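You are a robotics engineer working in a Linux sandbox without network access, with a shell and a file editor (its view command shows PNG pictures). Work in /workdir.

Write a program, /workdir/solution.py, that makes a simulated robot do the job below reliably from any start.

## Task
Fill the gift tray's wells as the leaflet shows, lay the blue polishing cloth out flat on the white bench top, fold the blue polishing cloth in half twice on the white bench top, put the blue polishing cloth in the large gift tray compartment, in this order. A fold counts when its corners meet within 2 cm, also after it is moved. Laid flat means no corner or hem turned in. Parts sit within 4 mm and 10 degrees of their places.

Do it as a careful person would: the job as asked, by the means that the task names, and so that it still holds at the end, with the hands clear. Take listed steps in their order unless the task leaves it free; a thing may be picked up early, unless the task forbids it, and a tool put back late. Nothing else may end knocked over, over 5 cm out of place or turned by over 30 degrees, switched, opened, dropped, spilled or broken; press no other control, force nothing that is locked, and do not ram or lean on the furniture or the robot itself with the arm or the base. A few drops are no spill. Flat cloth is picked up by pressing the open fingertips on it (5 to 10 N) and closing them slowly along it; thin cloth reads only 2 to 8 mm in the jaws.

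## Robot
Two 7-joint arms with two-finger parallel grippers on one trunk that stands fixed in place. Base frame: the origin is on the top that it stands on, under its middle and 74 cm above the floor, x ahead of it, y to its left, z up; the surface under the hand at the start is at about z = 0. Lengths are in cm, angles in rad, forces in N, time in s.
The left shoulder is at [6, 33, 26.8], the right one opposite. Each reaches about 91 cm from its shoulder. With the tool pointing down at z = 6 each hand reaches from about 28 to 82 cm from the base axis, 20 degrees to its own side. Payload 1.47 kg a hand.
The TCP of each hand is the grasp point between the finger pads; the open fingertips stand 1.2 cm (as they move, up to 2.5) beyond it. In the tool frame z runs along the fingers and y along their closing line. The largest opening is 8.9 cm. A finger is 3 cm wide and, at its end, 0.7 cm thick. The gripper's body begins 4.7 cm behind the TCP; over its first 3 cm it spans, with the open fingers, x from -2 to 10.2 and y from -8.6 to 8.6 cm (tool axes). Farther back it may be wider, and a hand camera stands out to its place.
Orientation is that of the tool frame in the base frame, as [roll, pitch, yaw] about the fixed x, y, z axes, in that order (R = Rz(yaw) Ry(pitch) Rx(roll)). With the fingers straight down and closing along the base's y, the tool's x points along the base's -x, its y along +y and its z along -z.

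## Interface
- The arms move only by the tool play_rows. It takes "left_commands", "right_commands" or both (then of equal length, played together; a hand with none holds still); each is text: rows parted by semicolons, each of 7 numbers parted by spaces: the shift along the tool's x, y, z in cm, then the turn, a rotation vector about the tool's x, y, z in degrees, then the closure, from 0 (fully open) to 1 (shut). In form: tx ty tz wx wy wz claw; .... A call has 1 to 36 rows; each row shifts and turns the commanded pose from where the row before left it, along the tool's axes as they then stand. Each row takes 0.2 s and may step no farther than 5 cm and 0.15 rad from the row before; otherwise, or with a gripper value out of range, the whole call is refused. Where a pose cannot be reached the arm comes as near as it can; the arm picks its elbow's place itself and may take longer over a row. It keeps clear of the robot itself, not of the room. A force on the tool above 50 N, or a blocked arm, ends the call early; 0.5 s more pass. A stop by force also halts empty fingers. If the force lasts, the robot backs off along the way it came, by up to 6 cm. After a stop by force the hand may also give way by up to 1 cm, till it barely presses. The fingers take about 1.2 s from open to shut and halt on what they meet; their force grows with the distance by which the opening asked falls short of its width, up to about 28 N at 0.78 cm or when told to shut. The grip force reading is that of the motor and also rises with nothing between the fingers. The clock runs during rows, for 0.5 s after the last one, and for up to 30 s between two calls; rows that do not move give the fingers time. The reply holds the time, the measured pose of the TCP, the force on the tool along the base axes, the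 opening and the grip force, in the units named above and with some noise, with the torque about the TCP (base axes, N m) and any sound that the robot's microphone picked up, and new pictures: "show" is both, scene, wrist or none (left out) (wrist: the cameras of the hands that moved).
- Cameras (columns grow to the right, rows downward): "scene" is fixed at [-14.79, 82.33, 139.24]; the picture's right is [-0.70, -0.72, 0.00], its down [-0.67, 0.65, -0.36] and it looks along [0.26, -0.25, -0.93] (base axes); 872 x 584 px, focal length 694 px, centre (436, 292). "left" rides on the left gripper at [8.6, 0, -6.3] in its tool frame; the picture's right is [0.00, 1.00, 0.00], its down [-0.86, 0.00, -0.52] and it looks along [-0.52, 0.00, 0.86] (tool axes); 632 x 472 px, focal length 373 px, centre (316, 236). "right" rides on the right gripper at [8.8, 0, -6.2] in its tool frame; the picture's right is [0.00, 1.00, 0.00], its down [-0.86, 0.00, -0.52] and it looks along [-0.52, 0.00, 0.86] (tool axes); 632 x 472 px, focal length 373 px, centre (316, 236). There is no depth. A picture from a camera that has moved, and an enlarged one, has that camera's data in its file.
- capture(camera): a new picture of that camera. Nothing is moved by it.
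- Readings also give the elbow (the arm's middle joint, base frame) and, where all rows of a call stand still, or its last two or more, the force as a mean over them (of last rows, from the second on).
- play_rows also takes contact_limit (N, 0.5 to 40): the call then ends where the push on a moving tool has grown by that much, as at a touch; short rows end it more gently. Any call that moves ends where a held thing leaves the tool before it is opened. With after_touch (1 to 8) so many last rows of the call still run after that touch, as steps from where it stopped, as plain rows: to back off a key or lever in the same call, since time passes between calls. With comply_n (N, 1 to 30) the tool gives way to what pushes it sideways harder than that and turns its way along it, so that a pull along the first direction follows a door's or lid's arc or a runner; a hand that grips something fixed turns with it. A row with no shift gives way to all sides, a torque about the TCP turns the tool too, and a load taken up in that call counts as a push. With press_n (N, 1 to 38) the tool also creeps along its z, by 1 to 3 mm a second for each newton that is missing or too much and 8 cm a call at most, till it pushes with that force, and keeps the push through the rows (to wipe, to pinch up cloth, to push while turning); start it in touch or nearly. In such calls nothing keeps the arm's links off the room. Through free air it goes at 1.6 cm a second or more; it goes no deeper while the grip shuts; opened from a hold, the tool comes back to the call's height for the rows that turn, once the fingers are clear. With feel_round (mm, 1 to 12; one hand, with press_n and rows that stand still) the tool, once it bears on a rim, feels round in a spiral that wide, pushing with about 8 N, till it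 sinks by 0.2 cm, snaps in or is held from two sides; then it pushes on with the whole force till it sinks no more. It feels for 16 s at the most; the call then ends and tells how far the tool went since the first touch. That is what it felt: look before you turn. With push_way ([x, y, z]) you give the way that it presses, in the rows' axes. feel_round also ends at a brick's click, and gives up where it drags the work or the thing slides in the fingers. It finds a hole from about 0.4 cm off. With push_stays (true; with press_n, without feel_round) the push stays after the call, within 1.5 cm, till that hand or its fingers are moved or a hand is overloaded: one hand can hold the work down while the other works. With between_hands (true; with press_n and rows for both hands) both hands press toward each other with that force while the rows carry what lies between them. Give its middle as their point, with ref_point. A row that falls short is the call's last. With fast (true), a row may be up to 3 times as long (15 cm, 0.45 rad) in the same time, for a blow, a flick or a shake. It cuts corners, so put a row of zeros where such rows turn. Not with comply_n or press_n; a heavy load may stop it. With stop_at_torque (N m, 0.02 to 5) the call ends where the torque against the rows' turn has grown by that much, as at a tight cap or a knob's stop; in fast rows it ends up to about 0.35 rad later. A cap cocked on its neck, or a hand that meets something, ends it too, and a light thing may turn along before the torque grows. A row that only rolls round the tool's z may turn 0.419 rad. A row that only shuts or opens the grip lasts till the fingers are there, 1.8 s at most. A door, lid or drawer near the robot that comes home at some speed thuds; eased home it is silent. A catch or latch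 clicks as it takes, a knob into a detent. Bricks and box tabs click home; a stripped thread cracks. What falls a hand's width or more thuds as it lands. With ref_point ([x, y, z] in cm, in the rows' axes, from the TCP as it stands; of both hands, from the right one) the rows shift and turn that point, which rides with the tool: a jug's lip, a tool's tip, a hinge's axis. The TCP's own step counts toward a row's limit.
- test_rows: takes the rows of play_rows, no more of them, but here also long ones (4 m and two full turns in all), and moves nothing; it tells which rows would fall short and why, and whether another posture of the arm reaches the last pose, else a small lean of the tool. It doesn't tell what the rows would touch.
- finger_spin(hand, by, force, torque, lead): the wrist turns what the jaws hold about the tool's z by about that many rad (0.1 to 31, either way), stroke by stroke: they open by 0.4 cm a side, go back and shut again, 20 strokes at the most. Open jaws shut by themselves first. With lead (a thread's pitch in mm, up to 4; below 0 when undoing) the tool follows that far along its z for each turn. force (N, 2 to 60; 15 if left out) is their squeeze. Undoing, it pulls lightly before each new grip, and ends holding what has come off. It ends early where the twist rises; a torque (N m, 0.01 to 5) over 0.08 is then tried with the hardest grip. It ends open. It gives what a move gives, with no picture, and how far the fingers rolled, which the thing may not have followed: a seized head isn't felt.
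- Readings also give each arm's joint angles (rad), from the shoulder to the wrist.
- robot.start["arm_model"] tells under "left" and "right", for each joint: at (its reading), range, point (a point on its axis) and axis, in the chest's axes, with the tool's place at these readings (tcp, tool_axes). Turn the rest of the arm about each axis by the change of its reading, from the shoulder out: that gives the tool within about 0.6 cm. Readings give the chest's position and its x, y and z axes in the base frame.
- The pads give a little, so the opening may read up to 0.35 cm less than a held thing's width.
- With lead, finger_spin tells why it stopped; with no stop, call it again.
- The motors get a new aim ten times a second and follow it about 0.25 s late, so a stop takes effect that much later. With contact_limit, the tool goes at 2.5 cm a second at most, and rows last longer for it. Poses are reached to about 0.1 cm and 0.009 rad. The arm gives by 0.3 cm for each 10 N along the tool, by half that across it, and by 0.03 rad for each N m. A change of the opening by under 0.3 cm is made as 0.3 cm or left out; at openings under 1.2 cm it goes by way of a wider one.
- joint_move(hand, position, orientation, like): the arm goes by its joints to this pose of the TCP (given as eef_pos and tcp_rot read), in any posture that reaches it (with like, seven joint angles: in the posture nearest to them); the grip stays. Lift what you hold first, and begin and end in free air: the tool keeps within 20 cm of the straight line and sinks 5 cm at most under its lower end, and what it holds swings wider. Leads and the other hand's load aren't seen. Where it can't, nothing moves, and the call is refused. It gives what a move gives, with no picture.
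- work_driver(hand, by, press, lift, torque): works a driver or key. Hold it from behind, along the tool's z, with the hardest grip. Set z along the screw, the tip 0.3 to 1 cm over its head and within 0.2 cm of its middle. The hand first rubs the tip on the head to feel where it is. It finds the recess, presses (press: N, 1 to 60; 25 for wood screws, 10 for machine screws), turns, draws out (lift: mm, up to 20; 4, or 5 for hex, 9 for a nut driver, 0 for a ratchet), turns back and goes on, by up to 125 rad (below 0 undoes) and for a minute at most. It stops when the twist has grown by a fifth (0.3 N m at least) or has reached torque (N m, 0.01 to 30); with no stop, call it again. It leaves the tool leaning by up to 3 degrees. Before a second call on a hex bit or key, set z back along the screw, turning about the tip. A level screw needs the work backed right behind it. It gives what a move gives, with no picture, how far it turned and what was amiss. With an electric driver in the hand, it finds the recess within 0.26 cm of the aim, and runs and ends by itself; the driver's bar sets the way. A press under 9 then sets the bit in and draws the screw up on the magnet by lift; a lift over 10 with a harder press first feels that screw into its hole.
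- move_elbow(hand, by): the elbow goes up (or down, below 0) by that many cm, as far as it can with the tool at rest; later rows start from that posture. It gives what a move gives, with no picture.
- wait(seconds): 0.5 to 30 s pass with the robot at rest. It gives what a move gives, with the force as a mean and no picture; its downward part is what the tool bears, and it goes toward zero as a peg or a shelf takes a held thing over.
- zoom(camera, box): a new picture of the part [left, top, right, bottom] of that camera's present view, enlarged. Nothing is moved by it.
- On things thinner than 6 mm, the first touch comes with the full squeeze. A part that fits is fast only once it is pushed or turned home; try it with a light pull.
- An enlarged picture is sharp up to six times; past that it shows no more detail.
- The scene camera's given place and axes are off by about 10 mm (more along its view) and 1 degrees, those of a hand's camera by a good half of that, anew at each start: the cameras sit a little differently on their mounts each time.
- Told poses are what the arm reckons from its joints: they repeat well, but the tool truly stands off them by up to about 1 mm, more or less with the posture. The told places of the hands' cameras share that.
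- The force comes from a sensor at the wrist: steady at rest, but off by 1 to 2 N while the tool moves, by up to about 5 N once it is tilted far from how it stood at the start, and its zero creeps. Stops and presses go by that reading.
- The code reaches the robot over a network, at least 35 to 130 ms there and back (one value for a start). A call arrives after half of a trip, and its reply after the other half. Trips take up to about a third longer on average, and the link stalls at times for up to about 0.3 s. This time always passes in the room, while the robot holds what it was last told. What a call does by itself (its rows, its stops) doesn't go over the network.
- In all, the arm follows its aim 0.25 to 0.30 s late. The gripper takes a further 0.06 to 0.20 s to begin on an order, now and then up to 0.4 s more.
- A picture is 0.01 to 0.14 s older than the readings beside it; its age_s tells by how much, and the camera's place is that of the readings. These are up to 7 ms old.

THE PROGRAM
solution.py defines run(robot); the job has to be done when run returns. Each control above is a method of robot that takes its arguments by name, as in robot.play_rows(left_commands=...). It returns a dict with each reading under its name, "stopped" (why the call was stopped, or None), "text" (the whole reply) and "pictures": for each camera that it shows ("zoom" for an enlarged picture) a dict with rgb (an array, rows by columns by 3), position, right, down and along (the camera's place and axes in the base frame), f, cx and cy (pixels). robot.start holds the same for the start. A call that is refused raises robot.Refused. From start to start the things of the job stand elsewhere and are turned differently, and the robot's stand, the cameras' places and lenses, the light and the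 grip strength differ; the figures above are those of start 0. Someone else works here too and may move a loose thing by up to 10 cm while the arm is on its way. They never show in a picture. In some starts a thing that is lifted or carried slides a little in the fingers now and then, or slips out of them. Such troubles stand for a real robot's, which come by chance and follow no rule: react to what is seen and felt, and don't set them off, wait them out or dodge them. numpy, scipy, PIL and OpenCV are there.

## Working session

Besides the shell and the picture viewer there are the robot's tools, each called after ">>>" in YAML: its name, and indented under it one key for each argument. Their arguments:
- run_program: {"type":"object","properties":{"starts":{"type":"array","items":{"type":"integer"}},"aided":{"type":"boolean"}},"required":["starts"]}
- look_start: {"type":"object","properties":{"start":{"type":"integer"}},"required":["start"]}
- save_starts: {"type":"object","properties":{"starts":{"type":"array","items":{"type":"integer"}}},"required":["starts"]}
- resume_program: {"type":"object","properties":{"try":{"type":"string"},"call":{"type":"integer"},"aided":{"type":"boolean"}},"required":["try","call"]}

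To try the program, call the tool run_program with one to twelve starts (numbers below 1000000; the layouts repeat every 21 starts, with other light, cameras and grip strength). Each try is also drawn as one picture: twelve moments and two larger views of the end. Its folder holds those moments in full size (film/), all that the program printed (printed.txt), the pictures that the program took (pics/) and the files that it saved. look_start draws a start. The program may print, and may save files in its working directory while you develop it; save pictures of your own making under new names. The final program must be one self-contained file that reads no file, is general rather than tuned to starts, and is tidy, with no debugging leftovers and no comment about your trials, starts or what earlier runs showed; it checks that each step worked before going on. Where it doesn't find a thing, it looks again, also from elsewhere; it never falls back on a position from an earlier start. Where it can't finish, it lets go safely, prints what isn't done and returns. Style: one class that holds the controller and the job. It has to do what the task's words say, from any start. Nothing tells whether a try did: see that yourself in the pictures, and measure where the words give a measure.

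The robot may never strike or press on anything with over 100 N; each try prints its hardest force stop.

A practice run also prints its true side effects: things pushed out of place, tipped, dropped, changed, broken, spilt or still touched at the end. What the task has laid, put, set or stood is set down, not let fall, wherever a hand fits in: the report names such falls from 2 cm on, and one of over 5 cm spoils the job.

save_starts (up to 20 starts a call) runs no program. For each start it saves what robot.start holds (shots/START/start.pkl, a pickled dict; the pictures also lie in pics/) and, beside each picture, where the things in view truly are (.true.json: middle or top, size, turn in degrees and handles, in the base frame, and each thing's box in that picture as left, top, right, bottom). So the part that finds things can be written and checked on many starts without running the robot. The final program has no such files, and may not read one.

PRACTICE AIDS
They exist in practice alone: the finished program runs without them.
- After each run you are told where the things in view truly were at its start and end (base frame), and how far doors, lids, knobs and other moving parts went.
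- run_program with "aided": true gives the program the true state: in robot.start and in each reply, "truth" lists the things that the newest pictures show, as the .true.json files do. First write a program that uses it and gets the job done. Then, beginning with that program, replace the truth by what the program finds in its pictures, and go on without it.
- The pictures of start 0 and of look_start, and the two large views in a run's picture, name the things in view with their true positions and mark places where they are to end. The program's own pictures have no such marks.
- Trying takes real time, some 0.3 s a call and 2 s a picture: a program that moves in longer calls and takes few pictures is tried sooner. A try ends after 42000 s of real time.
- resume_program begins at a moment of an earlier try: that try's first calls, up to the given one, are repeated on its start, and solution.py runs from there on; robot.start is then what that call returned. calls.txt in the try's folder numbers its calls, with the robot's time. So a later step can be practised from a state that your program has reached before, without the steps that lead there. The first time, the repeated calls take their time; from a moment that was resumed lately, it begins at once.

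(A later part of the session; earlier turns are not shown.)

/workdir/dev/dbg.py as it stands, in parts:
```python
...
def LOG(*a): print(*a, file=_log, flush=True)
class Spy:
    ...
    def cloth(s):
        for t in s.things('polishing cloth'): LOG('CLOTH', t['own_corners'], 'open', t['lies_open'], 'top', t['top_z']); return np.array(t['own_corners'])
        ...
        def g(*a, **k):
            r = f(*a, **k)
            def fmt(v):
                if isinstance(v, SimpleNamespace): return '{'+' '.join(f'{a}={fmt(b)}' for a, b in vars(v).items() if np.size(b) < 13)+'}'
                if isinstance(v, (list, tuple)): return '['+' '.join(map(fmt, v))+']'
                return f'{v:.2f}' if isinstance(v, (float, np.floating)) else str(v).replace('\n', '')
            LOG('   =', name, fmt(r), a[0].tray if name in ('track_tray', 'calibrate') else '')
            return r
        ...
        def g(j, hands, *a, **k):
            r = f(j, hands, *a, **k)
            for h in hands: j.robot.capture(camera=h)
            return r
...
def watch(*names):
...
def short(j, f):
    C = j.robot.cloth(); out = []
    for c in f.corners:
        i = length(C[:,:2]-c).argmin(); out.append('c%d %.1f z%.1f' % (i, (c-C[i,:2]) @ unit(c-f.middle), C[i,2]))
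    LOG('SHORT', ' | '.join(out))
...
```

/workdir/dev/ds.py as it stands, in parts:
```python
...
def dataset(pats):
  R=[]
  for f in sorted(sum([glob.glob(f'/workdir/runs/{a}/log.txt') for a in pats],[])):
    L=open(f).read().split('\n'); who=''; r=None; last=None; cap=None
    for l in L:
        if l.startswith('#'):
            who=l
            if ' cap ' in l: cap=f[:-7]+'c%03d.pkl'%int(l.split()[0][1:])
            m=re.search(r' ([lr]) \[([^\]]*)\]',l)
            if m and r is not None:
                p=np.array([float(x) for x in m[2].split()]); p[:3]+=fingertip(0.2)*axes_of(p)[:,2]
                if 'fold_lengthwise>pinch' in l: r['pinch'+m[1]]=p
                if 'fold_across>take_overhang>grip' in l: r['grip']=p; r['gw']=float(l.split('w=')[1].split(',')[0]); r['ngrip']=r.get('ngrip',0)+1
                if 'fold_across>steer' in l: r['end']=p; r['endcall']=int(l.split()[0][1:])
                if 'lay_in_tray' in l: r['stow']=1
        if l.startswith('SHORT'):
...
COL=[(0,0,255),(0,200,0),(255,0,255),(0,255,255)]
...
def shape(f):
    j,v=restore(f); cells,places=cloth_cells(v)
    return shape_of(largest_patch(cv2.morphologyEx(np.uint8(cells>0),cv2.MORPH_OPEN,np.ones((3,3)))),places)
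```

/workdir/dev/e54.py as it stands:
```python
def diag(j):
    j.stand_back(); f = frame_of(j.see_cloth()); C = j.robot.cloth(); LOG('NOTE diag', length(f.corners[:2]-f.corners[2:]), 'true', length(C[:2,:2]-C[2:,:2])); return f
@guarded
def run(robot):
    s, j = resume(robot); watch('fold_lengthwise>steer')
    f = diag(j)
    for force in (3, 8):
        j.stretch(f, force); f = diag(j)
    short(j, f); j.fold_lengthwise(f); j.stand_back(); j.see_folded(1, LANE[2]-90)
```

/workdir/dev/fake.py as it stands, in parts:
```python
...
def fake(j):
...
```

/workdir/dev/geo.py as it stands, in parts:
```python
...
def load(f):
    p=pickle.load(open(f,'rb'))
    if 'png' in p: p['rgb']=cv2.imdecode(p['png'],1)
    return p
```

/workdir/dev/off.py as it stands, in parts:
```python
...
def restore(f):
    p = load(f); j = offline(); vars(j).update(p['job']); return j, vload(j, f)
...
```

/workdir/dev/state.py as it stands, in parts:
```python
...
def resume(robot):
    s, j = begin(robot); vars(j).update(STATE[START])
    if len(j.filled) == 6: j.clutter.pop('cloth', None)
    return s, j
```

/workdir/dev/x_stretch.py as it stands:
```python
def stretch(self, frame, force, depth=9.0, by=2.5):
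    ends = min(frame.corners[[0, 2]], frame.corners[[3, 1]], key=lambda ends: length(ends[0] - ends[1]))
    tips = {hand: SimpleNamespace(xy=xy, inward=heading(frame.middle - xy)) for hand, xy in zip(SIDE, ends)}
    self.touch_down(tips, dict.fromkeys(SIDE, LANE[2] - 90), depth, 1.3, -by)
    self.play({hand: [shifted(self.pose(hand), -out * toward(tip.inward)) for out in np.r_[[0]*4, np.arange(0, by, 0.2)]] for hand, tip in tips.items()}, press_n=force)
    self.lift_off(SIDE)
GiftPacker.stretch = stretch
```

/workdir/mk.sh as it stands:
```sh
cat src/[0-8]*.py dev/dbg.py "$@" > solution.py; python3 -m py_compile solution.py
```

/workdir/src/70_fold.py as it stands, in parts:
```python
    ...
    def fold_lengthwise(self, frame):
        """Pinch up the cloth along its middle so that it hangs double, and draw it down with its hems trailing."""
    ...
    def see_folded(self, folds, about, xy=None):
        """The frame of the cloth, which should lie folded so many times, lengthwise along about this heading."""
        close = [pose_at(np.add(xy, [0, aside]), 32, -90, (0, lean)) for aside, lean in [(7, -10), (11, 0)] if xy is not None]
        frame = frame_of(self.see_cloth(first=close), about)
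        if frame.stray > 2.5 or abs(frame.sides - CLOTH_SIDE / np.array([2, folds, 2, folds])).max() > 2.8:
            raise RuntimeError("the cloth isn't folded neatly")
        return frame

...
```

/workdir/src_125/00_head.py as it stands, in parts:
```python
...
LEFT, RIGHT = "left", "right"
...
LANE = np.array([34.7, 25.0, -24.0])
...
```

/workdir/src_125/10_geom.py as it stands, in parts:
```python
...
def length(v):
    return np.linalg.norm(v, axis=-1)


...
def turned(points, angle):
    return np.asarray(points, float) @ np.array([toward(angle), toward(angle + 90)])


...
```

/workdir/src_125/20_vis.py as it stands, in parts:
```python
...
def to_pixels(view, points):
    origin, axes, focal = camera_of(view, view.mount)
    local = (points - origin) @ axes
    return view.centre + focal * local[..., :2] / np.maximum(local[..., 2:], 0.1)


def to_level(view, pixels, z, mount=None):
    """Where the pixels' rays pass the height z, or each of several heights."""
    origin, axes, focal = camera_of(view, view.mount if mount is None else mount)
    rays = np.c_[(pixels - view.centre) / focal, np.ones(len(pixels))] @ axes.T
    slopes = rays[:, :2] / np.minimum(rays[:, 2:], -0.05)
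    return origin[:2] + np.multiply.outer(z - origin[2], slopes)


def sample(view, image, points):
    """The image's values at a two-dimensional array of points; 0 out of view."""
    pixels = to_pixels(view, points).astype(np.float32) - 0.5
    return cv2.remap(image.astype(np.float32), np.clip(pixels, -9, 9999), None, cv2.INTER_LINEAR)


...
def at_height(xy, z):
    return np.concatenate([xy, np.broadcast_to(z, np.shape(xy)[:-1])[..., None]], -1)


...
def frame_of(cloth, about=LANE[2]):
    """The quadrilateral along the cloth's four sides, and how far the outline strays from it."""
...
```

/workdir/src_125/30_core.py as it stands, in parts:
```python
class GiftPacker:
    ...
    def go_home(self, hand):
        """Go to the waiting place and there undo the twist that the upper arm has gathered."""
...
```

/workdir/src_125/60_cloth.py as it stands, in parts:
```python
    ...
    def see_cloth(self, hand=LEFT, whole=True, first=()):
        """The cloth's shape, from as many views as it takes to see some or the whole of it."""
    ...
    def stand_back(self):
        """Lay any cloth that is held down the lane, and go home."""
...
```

```bash
cd /workdir && cat runs/126_start97/log.txt | cut -c1-170 | head -20; cat > tmp/t18.py <<'E'
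exec(open('/workdir/dev/ds.py').read()); exec(open('/workdir/dev/fake.py').read()); exec(open('/workdir/dev/x_stretch.py').read())
fn=glob.glob('/workdir/runs/126_start97/c*.pkl')[0]
j,v=restore(fn); f=frame_of(shape(fn)); fake(j)
j.go_home(LEFT); j.stretch(f,4); j.stand_back()
E
python3 tmp/t18.py 2>&1 | head -20; sed -n '/def best_way/,/^$/p' src/*.py
```

```text
#1 [2s t=636] look_from>travel>move l [  31.96   22.16   43.98 -114.07   -8.82  -18.72] z=43.98 F=[-0.3  0.2 -0.7] M=[ 1. -5. -2.] w=8.87,g=0.1 q3,7=0.7,1.0
#3 cap left diag>see_cloth>look_from>look
CLOTH [[27.2, 44.2, 1.0], [52.6, 33.5, 0.9], [43.2, 7.4, 0.1], [16.8, 17.8, 0.1]] open 0.96 top 1.3
#4 [6s t=641] go_home>travel>move l [  32.01   58.01   24.19 -134.91   -0.1    -0.23] z=24.19 F=[ 0.   0.5 -0.4] M=[-6.  0.  0.] w=8.87,g=0.1 q3,7=-0.0,0.0
FRAME area 1.00 mid [34.9  26.12] h -23 sides [28.58 28.58 29.22 28.73] skew 1.6 stray 0.8 blunt [0.71 0.52 0.32 0.82]
CLOTH [[27.2, 44.2, 1.0], [52.6, 33.5, 0.9], [43.2, 7.4, 0.1], [16.8, 17.8, 0.1]] open 0.96 top 1.3
NOTE diag [39.91 41.47] true [40.13 39.09]
#5 [8s t=643] touch_down>travel>move l [ 44.43  30.79   6.85 -66.41 -21.77   3.79] z=6.85 F=[-0.1  0.8 -0.7] M=[-11.  -5.  -4.] w=1.33,g=0.0 q3,7=0.6,1.3
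    !! RAISE no room for the right hand run>run>stretch>touch_down>best_way
FAIL Traceback (most recent call last):
  File "solution.py", line 1579, in run
    try: f(robot)
         ~^^^^^^^
  File "solution.py", line 1653, in run
    j.stretch(f, force); f = diag(j)
    ~~~~~~~~~^^^^^^^^^^
  File "solution.py", line 1642, in stretch
    self.touch_down(tips, dict.fromkeys(SIDE, LANE[2] - 90), depth, 1.3, -by)
    ~~~~~~~~~~~~~~~^^^^^^^^^^^^^^^^^^^^^^^^^^^^^^^^^^^^^^^^^^^^^^^^^^^^^^^^^^
  File "solution.py", line 1067, in touch_down
0s _gh>travel m=3.2 [  32   58   24 -135    0    0]
0s touch_down>travel m=3.9 [ 45  31   7 -67 -22   4]
[0.93, -0.398, 0.012, 2.34, 0.002, 1.196, -0.106]
[ 24.  21.   7. -66.   0.   0.] joint 14.3 room 3.4 clutter 13.8 all -0.8 [ 1.15  0.57  0.14  1.88 -0.12  0.7  -0.63]
[ 24.  21.   7. -66. -12.   0.] joint 14.4 room 2.6 clutter 13.8 all -0.7 [ 1.03  0.58  0.28  1.88 -0.23  0.71 -0.56]
[ 23.  22.   7. -66. -22.   4.] joint 14.3 room 0.3 clutter 13.8 all -0.8 [ 0.92  0.61  0.39  1.87 -0.33  0.73 -0.49]
[ 25.  21.   7. -66.   9.  -5.] joint 14.4 room 3.4 clutter 13.7 all -0.9 [ 1.26  0.56  0.02  1.88 -0.02  0.7  -0.7 ]
[  24.   21.    7. -246.    0.    0.] joint 4.5 room 7.9 clutter 7.3 all -0.8 [ 1.12  0.57  0.17  1.88 -0.14  0.7   2.52]
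[  24.   21.    7. -246.  -12.    0.] joint 1.5 room 5.1 clutter 7.3 all -0.7 [ 0.99  0.59  0.31  1.87 -0.26  0.72  2.6 ]
Traceback (most recent call last):
  File "/workdir/tmp/t18.py", line 4, in <module>
    j.go_home(LEFT); j.stretch(f,4); j.stand_back()
                     ~~~~~~~~~^^^^^
  File "<string>", line 4, in stretch
  File "src", line 1067, in touch_down
  File "<string>", line 23, in bw
  File "src", line 790, in best_way
RuntimeError: no room for the right hand
    def best_way(self, hand, ways, width, ignore=(), costs=0.0, least=-0.3):
        """Of several ways, one that has room and needs little turning of the wrist."""
        margins = np.array([self.margin({hand: way}, width, ignore) for way in ways])
        turns = np.array([abs(way[0][3] - self.pose(hand)[3]) + 10 * length(way[0][4:]) for way in ways])
        best = np.argmax(np.minimum(margins, 1.2) - turns / 800 - costs - 99 * (margins < least))
        if margins[best] < least:
            raise RuntimeError(f"no room for the {hand} hand")
        return ways[best]
```

```bash
cd /workdir && sed -i 's/depth=9.0, by=2.5/depth=7.5, by=2.0/' dev/x_stretch.py && python3 tmp/t18.py 2>&1 | head -9; sh mk.sh dev/state.py dev/x_stretch.py dev/e54.py
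```

```text
0s _gh>travel m=3.2 [  32   58   24 -135    0    0]
0s touch_down>travel m=3.6 [ 46  31   7 -67 -22   4]
0s touch_down>travel m=2.1 [ 23  21   7 -66   0   0]
0s stretch>touch_down m=0.5 [ 47  31   3 -67   0   0] [ 23  21   3 -66   0   0]
0s stretch>touch_down m=1.2 [ 47  31   2 -67   0   0] [ 23  21   2 -66   0   0]
0s stretch m=2.1 [ 48  32   2 -67   0   0] [ 21  20   2 -66   0   0]
0s stretch>lift_off>steer m=0.8 [ 48  33   7 -67 -10  15] [ 21  19   7 -66   4 -17]
0s _gh>travel m=6.1 [  27   -4   26 -120    0    0]
0s _gh>travel m=3.8 [  32   58   24 -135    0    0]
```

>>> resume_program:
  try: "117_start97"
  call: 353
  aided: true

```text
start 97: the program ran to its end; ended at 744 s after 49 calls; force stops 0; side effects: none; picture: runs/127_start97/film.png
truly, at the start (base frame, cm): gift tray middle [22.8, 80.4, 1.1], turned -95.0 degrees; napkin ring middle [29.4, 58.1, 1.4], turned -91.0 degrees; thimble middle [32.0, 25.1, 1.4], turned -76.0 degrees; napkin ring middle [34.8, 64.9, 1.4], turned -70.0 degrees; pill pot middle [42.9, 38.7, 1.6], turned -109.0 degrees; polish phial middle [43.1, 45.4, 2.6], turned -81.0 degrees; brooch mount middle [11.8, 95.6, 1.3], turned -85.0 degrees; blue polishing cloth middle [19.5, 44.7, 1.6], its own corners [[13.7, 49.4, 0.1], [9.6, 43.4, 1.0], [29.2, 41.0, 0.1], [22.7, 53.4, 0.1]], 26% lying open; white bench top top [29.6, 19.2, 0.0], turned -90.0 degrees; large gift tray compartment top [16.6, 80.9, 0.4], turned -95.0 degrees; yellow t-shirt middle [19.9, -7.1, 3.2], its own corners (two of the hem, then the upper outer ends) [[12.0, -7.5, 0.1], [19.2, -6.7, 0.1], [24.8, -16.9, 0.1], [14.4, 0.6, 0.1]], the middle of its top edge [28.3, -9.3, 0.5], 20% lying open
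truly, at the end (base frame, cm): gift tray middle [22.9, 80.4, 1.1], turned -95.0 degrees; blue polishing cloth middle [31.6, 26.2, 0.3], its own corners [[43.4, 36.9, 0.1], [43.1, 35.6, 1.4], [31.8, 9.9, 0.1], [32.1, 10.7, 0.1]], 50% lying open; white bench top top [29.6, 19.2, 0.0], turned -90.0 degrees; large gift tray compartment top [16.7, 80.9, 0.4], turned -95.0 degrees; yellow t-shirt middle [19.9, -7.1, 3.2], its own corners (two of the hem, then the upper outer ends) [[12.0, -7.5, 0.1], [19.2, -6.7, 0.1], [24.8, -16.9, 0.1], [14.4, 0.6, 0.1]], the middle of its top edge [28.3, -9.3, 0.5], 20% lying open; leaflet middle [52.2, 73.4, 13.3], turned -92.0 degrees
```

```bash
cd /workdir; d=$(ls -d runs/* | tail -1); echo $d; grep -h 'NOTE\|stretch \|FAIL\|!!\|CLOTH\|SHORT' $d/log.txt | uniq | cut -c1-190
```

```text
runs/127_start97
CLOTH [[27.2, 44.2, 1.0], [52.6, 33.5, 0.9], [43.2, 7.4, 0.1], [16.8, 17.8, 0.1]] open 0.96 top 1.3
NOTE diag [39.86 41.57] true [40.13 39.09]
#9 [24s t=654] stretch l [ 48.43  31.92   2.66 -66.78   0.14   0.19] z=2.66 F=[-1.9 -1.1  2.8] M=[-5. -2.  0.] w=1.33,g=0.0 q3,7=0.5,2.2
#9 [24s t=654] stretch r [ 21.45  20.12   2.64 -66.1   -0.1   -0.29] z=2.64 F=[ 3.2 -0.4  3.7] M=[19. 11.  1.] w=1.33,g=0.1 q3,7=0.2,-0.6
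CLOTH [[27.2, 43.0, 0.9], [52.9, 33.4, 1.1], [42.6, 7.7, 0.1], [15.6, 17.2, 0.1]] open 0.94 top 1.1
NOTE diag [41.77 38.46] true [38.51 40.67]
#23 [54s t=684] stretch l [  28.97   38.8     2.62 -156.51   -0.3    -0.03] z=2.62 F=[ 1.2 -2.3  9.1] M=[-15.  -3.   1.] w=1.33,g=0.1 q3,7=0.2,0.1
#23 [54s t=684] stretch r [  40.18   13.25    2.64 -155.71   -0.02   -0.23] z=2.64 F=[-0.4  0.9  7.6] M=[27. 17. -1.] w=1.33,g=0.0 q3,7=0.1,0.6
CLOTH [[26.7, 43.5, 1.2], [52.5, 33.3, 1.1], [43.4, 6.3, 0.1], [16.6, 17.5, 0.1]] open 0.95 top 1.2
NOTE diag [39.27 41.48] true [40.78 39.22]
CLOTH [[26.7, 43.5, 1.2], [52.5, 33.3, 1.1], [43.4, 6.3, 0.1], [16.6, 17.5, 0.1]] open 0.95 top 1.2
SHORT c1 0.1 z1.1 | c2 -0.1 z0.1 | c3 -0.1 z0.1 | c0 0.8 z1.2
CLOTH [[38.2, 39.1, 0.1], [49.6, 33.2, 0.7], [38.1, 7.1, 0.1], [27.1, 12.6, 0.1]] open 0.46 top 11.0
CLOTH [[43.4, 36.9, 0.1], [43.0, 35.6, 1.5], [31.7, 9.9, 0.1], [32.1, 10.7, 0.1]] open 0.47 top 3.1
CLOTH [[43.4, 36.9, 0.1], [43.1, 35.6, 1.4], [31.8, 9.9, 0.1], [32.1, 10.7, 0.1]] open 0.5 top 1.4
```

```bash
cd /workdir && cat > dev/e54.py <<'E'
def diag(j):
    j.stand_back(); f = frame_of(j.see_cloth()); C = j.robot.cloth(); LOG('NOTE diag', length(f.corners[:2]-f.corners[2:]), 'true', length(C[:2,:2]-C[2:,:2])); return f
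def fold1(j, f):
    C = j.robot.cloth(); o = [length(C[:,:2]-f.corners[i]).argmin() for i in (2,1,0,3)]
    short(j, f); j.fold_lengthwise(f); j.stand_back(); g = j.see_folded(1, LANE[2]-90); C = j.robot.cloth()[o]
    LOG('NOTE laid lat r,l along r,l', np.r_[turned((C[0]-C[1])[:2],24)[::-1],turned((C[3]-C[2])[:2],24)[::-1]][[0,2,1,3]], 'z', C[:,2]); return g
@guarded
def run(robot):
    s, j = resume(robot); watch('fold_lengthwise>steer')
    f = diag(j)
    j.stretch(f, 3, by=1.1); f = diag(j)
    fold1(j, f)
E
sh mk.sh dev/state.py dev/x_stretch.py dev/e54.py
```

```text
(no output)
```

>>> resume_program:
  try: "117_start97"
  call: 353
  aided: true

```text
start 97: the program ran to its end; ended at 714 s after 37 calls; force stops 0; side effects: none; picture: runs/128_start97/film.png
truly, at the start (base frame, cm): gift tray middle [22.8, 80.4, 1.1], turned -95.0 degrees; napkin ring middle [29.4, 58.1, 1.4], turned -91.0 degrees; thimble middle [32.0, 25.1, 1.4], turned -76.0 degrees; napkin ring middle [34.8, 64.9, 1.4], turned -70.0 degrees; pill pot middle [42.9, 38.7, 1.6], turned -109.0 degrees; polish phial middle [43.1, 45.4, 2.6], turned -81.0 degrees; brooch mount middle [11.8, 95.6, 1.3], turned -85.0 degrees; blue polishing cloth middle [19.5, 44.7, 1.6], its own corners [[13.7, 49.4, 0.1], [9.6, 43.4, 1.0], [29.2, 41.0, 0.1], [22.7, 53.4, 0.1]], 26% lying open; white bench top top [29.6, 19.2, 0.0], turned -90.0 degrees; large gift tray compartment top [16.6, 80.9, 0.4], turned -95.0 degrees; yellow t-shirt middle [19.9, -7.1, 3.2], its own corners (two of the hem, then the upper outer ends) [[12.0, -7.5, 0.1], [19.2, -6.7, 0.1], [24.8, -16.9, 0.1], [14.4, 0.6, 0.1]], the middle of its top edge [28.3, -9.3, 0.5], 20% lying open
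truly, at the end (base frame, cm): gift tray middle [22.9, 80.4, 1.1], turned -95.0 degrees; blue polishing cloth middle [31.3, 26.7, 0.3], its own corners [[42.0, 38.4, 0.1], [42.8, 36.5, 1.1], [32.0, 10.4, 0.1], [32.3, 11.1, 0.1]], 50% lying open; white bench top top [29.6, 19.2, 0.0], turned -90.0 degrees; large gift tray compartment top [16.7, 80.9, 0.4], turned -95.0 degrees; yellow t-shirt middle [19.9, -7.1, 3.2], its own corners (two of the hem, then the upper outer ends) [[12.0, -7.5, 0.1], [19.2, -6.7, 0.1], [24.8, -16.9, 0.1], [14.4, 0.6, 0.1]], the middle of its top edge [28.3, -9.3, 0.5], 20% lying open; leaflet middle [52.2, 73.4, 13.3], turned -92.0 degrees
```

```bash
cd /workdir && cat > n.sh <<'E'
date; d=$(ls -d runs/* | tail -1); echo $d; grep -h "NOTE\|FAIL\|!!\|SHORT${1:+\|$1}" $d/log.txt | uniq | cut -c1-170
E
sh n.sh 'stretch '
```

```text
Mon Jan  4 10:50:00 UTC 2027
runs/128_start97
NOTE diag [39.91 41.47] true [40.13 39.09]
#9 [19s t=653] stretch l [ 47.77  31.62   2.64 -66.78  -0.08  -0.04] z=2.64 F=[-1.6 -0.2  3.2] M=[-7. -1. -1.] w=1.33,g=0.1 q3,7=0.5,2.2
#9 [19s t=653] stretch r [ 21.98  20.37   2.64 -65.92  -0.28   0.13] z=2.64 F=[ 2.3 -0.6  2.4] M=[16. 19. -1.] w=1.24,g=0.1 q3,7=0.1,-0.6
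NOTE diag [41.29 41.08] true [40.32 40.39]
SHORT c1 0.8 z0.9 | c2 -0.1 z0.1 | c3 0.1 z0.1 | c0 0.9 z0.8
NOTE laid lat r,l along r,l [ 0.76  1.41 -0.01 -1.5 ] z [0.1 0.1 1.1 0.1]
```

```bash
cd /workdir && cat > tmp/t19.py <<'E'
exec(open('/workdir/dev/ds.py').read())
ims=[]
for run in sys.argv[1:]:
    fs=sorted(glob.glob(f'/workdir/runs/{run}/c*.pkl')); P_=[load(f) for f in fs]
    flat=[f for f,p in zip(fs,P_) if 'diag' in p['who']][-1]; st=[f for f,p in zip(fs,P_) if 'see_folded' in p['who']][0]
    col=[]
    for f in (flat,st):
        C=np.array([t for t in load(f)['truth'] if 'polishing' in t['name']][0]['own_corners'])
        j,v=restore(f); px=420; m=(np.arange(px)+.5)/px*38-19
        G=np.dstack(np.meshgrid(-m,-m))[...,::-1]; P2=LANE[:2]+turned(G,LANE[2])
        im=sample(v,v.rgb[...,::-1].astype(np.float32),at_height(P2,0.3)); g=cv2.GaussianBlur(im.sum(2),(0,0),1); g=g/np.median(g[180:240,150:270])
        im=cv2.cvtColor(np.uint8(np.clip(128+(g-1)*600,0,255)),cv2.COLOR_GRAY2BGR)
        for c,k in zip(C,COL):
            q=turned(to_level(v,to_pixels(v,c[None]),0.3)[0]-LANE[:2],-LANE[2]); cv2.circle(im,(int((19-q[1])/38*px),int((19-q[0])/38*px)),2,k,-1)
        col.append(im)
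    ims.append(np.vstack(col))
cv2.imwrite('/workdir/tmp/a.png',np.hstack(ims))
E
python3 tmp/t19.py 127_start97 128_start97
```

```text
(no output)
```

View /workdir/tmp/a.png

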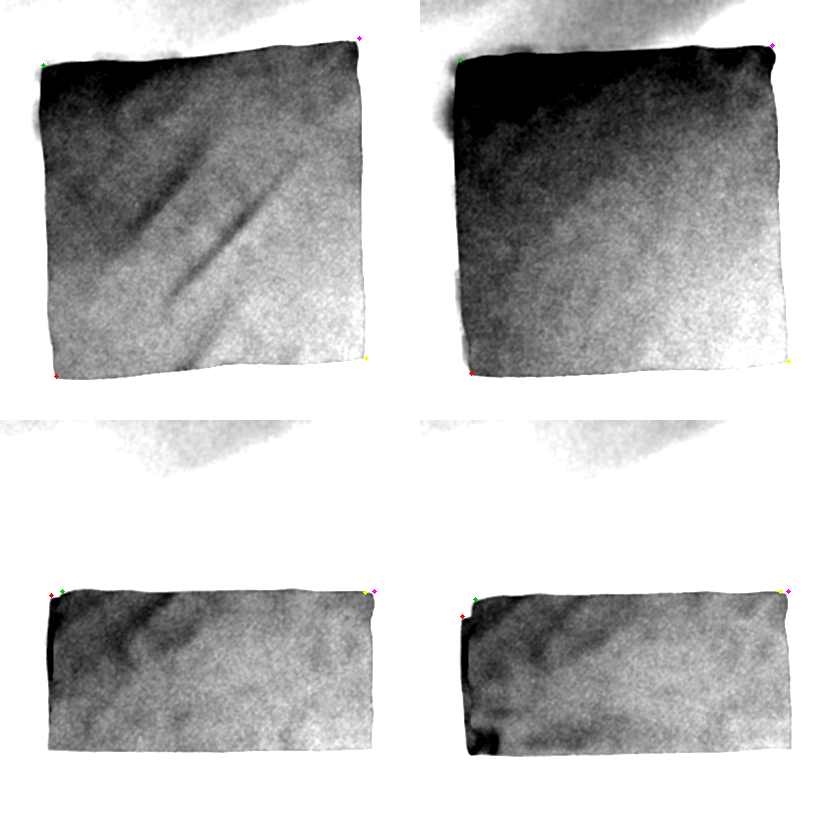

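```bash
cd /workdir && cat > tmp/t20.py <<'E'
exec(open('/workdir/dev/ds.py').read())
R=[r for r in dataset(sys.argv[2:]) if hasattr(r,'laid')]
def d(C,h): return np.r_[turned((C[0]-C[1])[:2],-h)[::-1],turned((C[3]-C[2])[:2],-h)[::-1]][[0,2,1,3]]
ims=[]
for r in sorted(R,key=lambda r:d(r.laid,-24)[3]):
    f=getattr(r,sys.argv[1]+'_f'); n=int(f[-7:-4])-1; p=load(f[:-7]+'%03d.pkl'%n)
    im=p['rgb'][110:330,206:426,::-1].astype(np.float32); im=np.uint8(255*(im/im.max())**0.7).copy()
    cv2.putText(im,'%s %s %.1f'%(r.name,r.par[0],d(r.laid,-24)[3]),(3,16),0,0.55,(0,0,255),2); ims.append(im)
ims+=[ims[0]*0]*(-len(ims)%6)
cv2.imwrite('/workdir/tmp/a.png',np.vstack([np.hstack(ims[i:i+6]) for i in range(0,len(ims),6)]))
E
python3 tmp/t20.py lifted '105_*' '117_*' '12[78]_*'; grep -h 'fold_lengthwise>pinch' runs/117_*/log.txt | sed 's/.*pinch \([lr]\).* w=/\1 /; s/ q3.*//' | tr '\n' ' '
```

```text
l 0.21,g=8.3 r 0.21,g=20.7 l 0.24,g=4.3 r 0.24,g=3.5 l 0.21,g=11.0 r 0.21,g=28.3 l 0.24,g=5.6 r 0.2,g=27.8 l 0.21,g=27.4 r 0.21,g=8.4 l 0.19,g=5.4 r 0.19,g=28.2 l 0.3,g=7.9 r 0.27,g=6.0 l 0.2,g=5.9 r 0.2,g=26.1 l 0.21,g=9.0 r 0.36,g=3.8 l 0.24,g=5.8 r 0.2,g=28.0 l 0.24,g=5.7 r 0.39,g=6.7 l 0.21,g=27.6 r 0.21,g=3.8 l 0.33,g=4.0 r 0.27,g=4.8 l 0.21,g=28.0 r 0.21,g=5.5 l 0.19,g=25.0 r 0.25,g=5.5 l 0.2,g=26.9 r 0.2,g=5.2 
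```

View /workdir/tmp/a.png

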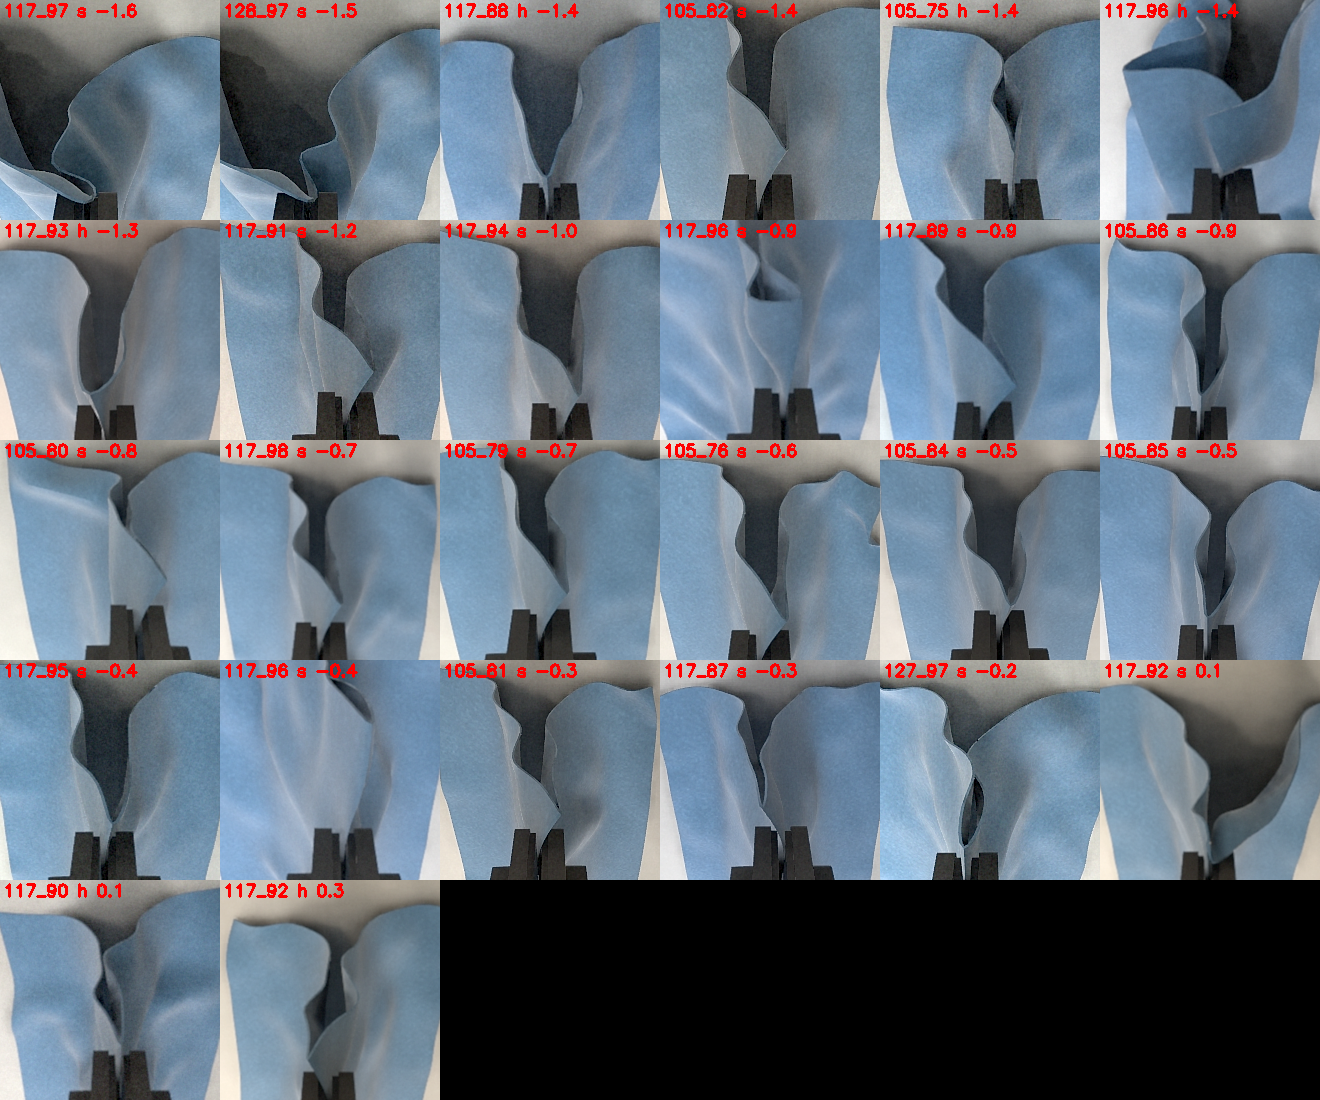

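```bash
cd /workdir && sed -i '/^@guarded/,$d' dev/e54.py && cat > dev/v.py <<'E'
@guarded
def run(robot):
    s, j = resume(robot); watch('fold_lengthwise>steer'); j.fold_grips = [12.8, 11]
    f = diag(j)
    fold1(j, f)
E
sh mk.sh dev/state.py dev/x_stretch.py dev/e54.py dev/v.py
```

```text
(no output)
```

>>> resume_program:
  try: "117_start97"
  call: 353
  aided: true

```text
start 97: the program ran to its end; ended at 685 s after 22 calls; force stops 0; side effects: none; picture: runs/129_start97/film.png
truly, at the start (base frame, cm): gift tray middle [22.8, 80.4, 1.1], turned -95.0 degrees; napkin ring middle [29.4, 58.1, 1.4], turned -91.0 degrees; thimble middle [32.0, 25.1, 1.4], turned -76.0 degrees; napkin ring middle [34.8, 64.9, 1.4], turned -70.0 degrees; pill pot middle [42.9, 38.7, 1.6], turned -109.0 degrees; polish phial middle [43.1, 45.4, 2.6], turned -81.0 degrees; brooch mount middle [11.8, 95.6, 1.3], turned -85.0 degrees; blue polishing cloth middle [19.5, 44.7, 1.6], its own corners [[13.7, 49.4, 0.1], [9.6, 43.4, 1.0], [29.2, 41.0, 0.1], [22.7, 53.4, 0.1]], 26% lying open; white bench top top [29.6, 19.2, 0.0], turned -90.0 degrees; large gift tray compartment top [16.6, 80.9, 0.4], turned -95.0 degrees; yellow t-shirt middle [19.9, -7.1, 3.2], its own corners (two of the hem, then the upper outer ends) [[12.0, -7.5, 0.1], [19.2, -6.7, 0.1], [24.8, -16.9, 0.1], [14.4, 0.6, 0.1]], the middle of its top edge [28.3, -9.3, 0.5], 20% lying open
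truly, at the end (base frame, cm): gift tray middle [22.9, 80.4, 1.1], turned -95.0 degrees; brooch mount middle [35.1, 73.0, 1.8], turned -4.0 degrees; blue polishing cloth middle [31.7, 26.3, 0.3], its own corners [[43.3, 37.2, 0.1], [43.0, 35.7, 1.3], [31.8, 10.0, 0.1], [32.0, 10.7, 0.1]], 50% lying open; white bench top top [29.6, 19.2, 0.0], turned -90.0 degrees; yellow t-shirt middle [19.9, -7.1, 3.2], its own corners (two of the hem, then the upper outer ends) [[12.0, -7.5, 0.1], [19.2, -6.7, 0.1], [24.8, -16.9, 0.1], [14.4, 0.6, 0.1]], the middle of its top edge [28.3, -9.3, 0.5], 20% lying open; leaflet middle [52.2, 73.4, 13.3], turned -92.0 degrees
```

```bash
cd /workdir && sh n.sh pinch && cat > dev/v.py <<'E'
@guarded
def run(robot):
    s, j = resume(robot); watch('fold_lengthwise>steer'); j.fold_grips = [12.8, 11]
    f = diag(j); j.stretch(f, 6, by=2.2); f = diag(j)
    fold1(j, f)
E
sh mk.sh dev/state.py dev/x_stretch.py dev/e54.py dev/v.py
```

```text
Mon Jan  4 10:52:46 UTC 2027
runs/129_start97
NOTE diag [39.85 41.6 ] true [40.13 39.09]
SHORT c1 0.7 z0.9 | c2 0.2 z0.1 | c3 0.1 z0.1 | c0 1.3 z1.0
#9 [46s t=660] fold1>fold_lengthwise>pinch l [  39.73   38.13    2.57 -110.21   -0.38   -0.1 ] z=2.57 F=[-1.6 -0.3  9.7] M=[-2.  2.  0.] w=0.25,g=5.3 q3,7=0.4,1.1
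#9 [46s t=660] fold1>fold_lengthwise>pinch r [  30.82   14.25    2.59 -110.21   -0.13   -0.08] z=2.59 F=[ 1.3 -2.7  7.6] M=[12. 18.  0.] w=0.25,g=5.1 q3,7=0.1,-0.1
NOTE laid lat r,l along r,l [ 0.72  1.49 -0.1  -0.34] z [0.1 0.1 1.3 0.1]
```

>>> resume_program:
  try: "117_start97"
  call: 353
  aided: true

```text
start 97: the program ran to its end; ended at 715 s after 37 calls; force stops 0; side effects: none; picture: runs/130_start97/film.png
truly, at the start (base frame, cm): gift tray middle [22.8, 80.4, 1.1], turned -95.0 degrees; napkin ring middle [29.4, 58.1, 1.4], turned -91.0 degrees; thimble middle [32.0, 25.1, 1.4], turned -76.0 degrees; napkin ring middle [34.8, 64.9, 1.4], turned -70.0 degrees; pill pot middle [42.9, 38.7, 1.6], turned -109.0 degrees; polish phial middle [43.1, 45.4, 2.6], turned -81.0 degrees; brooch mount middle [11.8, 95.6, 1.3], turned -85.0 degrees; blue polishing cloth middle [19.5, 44.7, 1.6], its own corners [[13.7, 49.4, 0.1], [9.6, 43.4, 1.0], [29.2, 41.0, 0.1], [22.7, 53.4, 0.1]], 26% lying open; white bench top top [29.6, 19.2, 0.0], turned -90.0 degrees; large gift tray compartment top [16.6, 80.9, 0.4], turned -95.0 degrees; yellow t-shirt middle [19.9, -7.1, 3.2], its own corners (two of the hem, then the upper outer ends) [[12.0, -7.5, 0.1], [19.2, -6.7, 0.1], [24.8, -16.9, 0.1], [14.4, 0.6, 0.1]], the middle of its top edge [28.3, -9.3, 0.5], 20% lying open
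truly, at the end (base frame, cm): gift tray middle [22.9, 80.4, 1.1], turned -95.0 degrees; blue polishing cloth middle [31.9, 26.2, 0.2], its own corners [[43.2, 36.3, 0.1], [43.4, 36.6, 1.2], [32.0, 10.5, 0.1], [31.4, 10.1, 0.1]], 50% lying open; white bench top top [29.6, 19.2, 0.0], turned -90.0 degrees; large gift tray compartment top [16.7, 80.9, 0.4], turned -95.0 degrees; yellow t-shirt middle [19.9, -7.1, 3.2], its own corners (two of the hem, then the upper outer ends) [[12.0, -7.5, 0.1], [19.2, -6.7, 0.1], [24.8, -16.9, 0.1], [14.4, 0.6, 0.1]], the middle of its top edge [28.3, -9.3, 0.5], 20% lying open; leaflet middle [52.2, 73.4, 13.3], turned -92.0 degrees
```

```bash
cd /workdir && sh n.sh pinch; python3 tmp/t19.py 129_start97 130_start97
```

```text
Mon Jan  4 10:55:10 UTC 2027
runs/130_start97
NOTE diag [39.91 41.47] true [40.13 39.09]
NOTE diag [41.63 37.86] true [38.06 40.71]
SHORT c1 0.5 z1.2 | c2 -0.6 z0.1 | c3 0.4 z0.1 | c0 0.4 z0.9
#23 [67s t=690] fold1>fold_lengthwise>pinch l [  39.34   37.14    2.6  -113.71   -0.25    0.23] z=2.6 F=[0.3 0.2 8. ] M=[ 1. -7.  0.] w=0.25,g=4.6 q3,7=0.4,1.0
#23 [67s t=690] fold1>fold_lengthwise>pinch r [  29.04   13.78    2.61 -114.     -0.21   -0.53] z=2.61 F=[ 1.6 -0.7  7.3] M=[16. 15.  0.] w=0.31,g=4.8 q3,7=0.1,0.0
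NOTE laid lat r,l along r,l [-0.61 -0.36 -0.39 -0.06] z [0.1 0.1 1.2 0.1]
```

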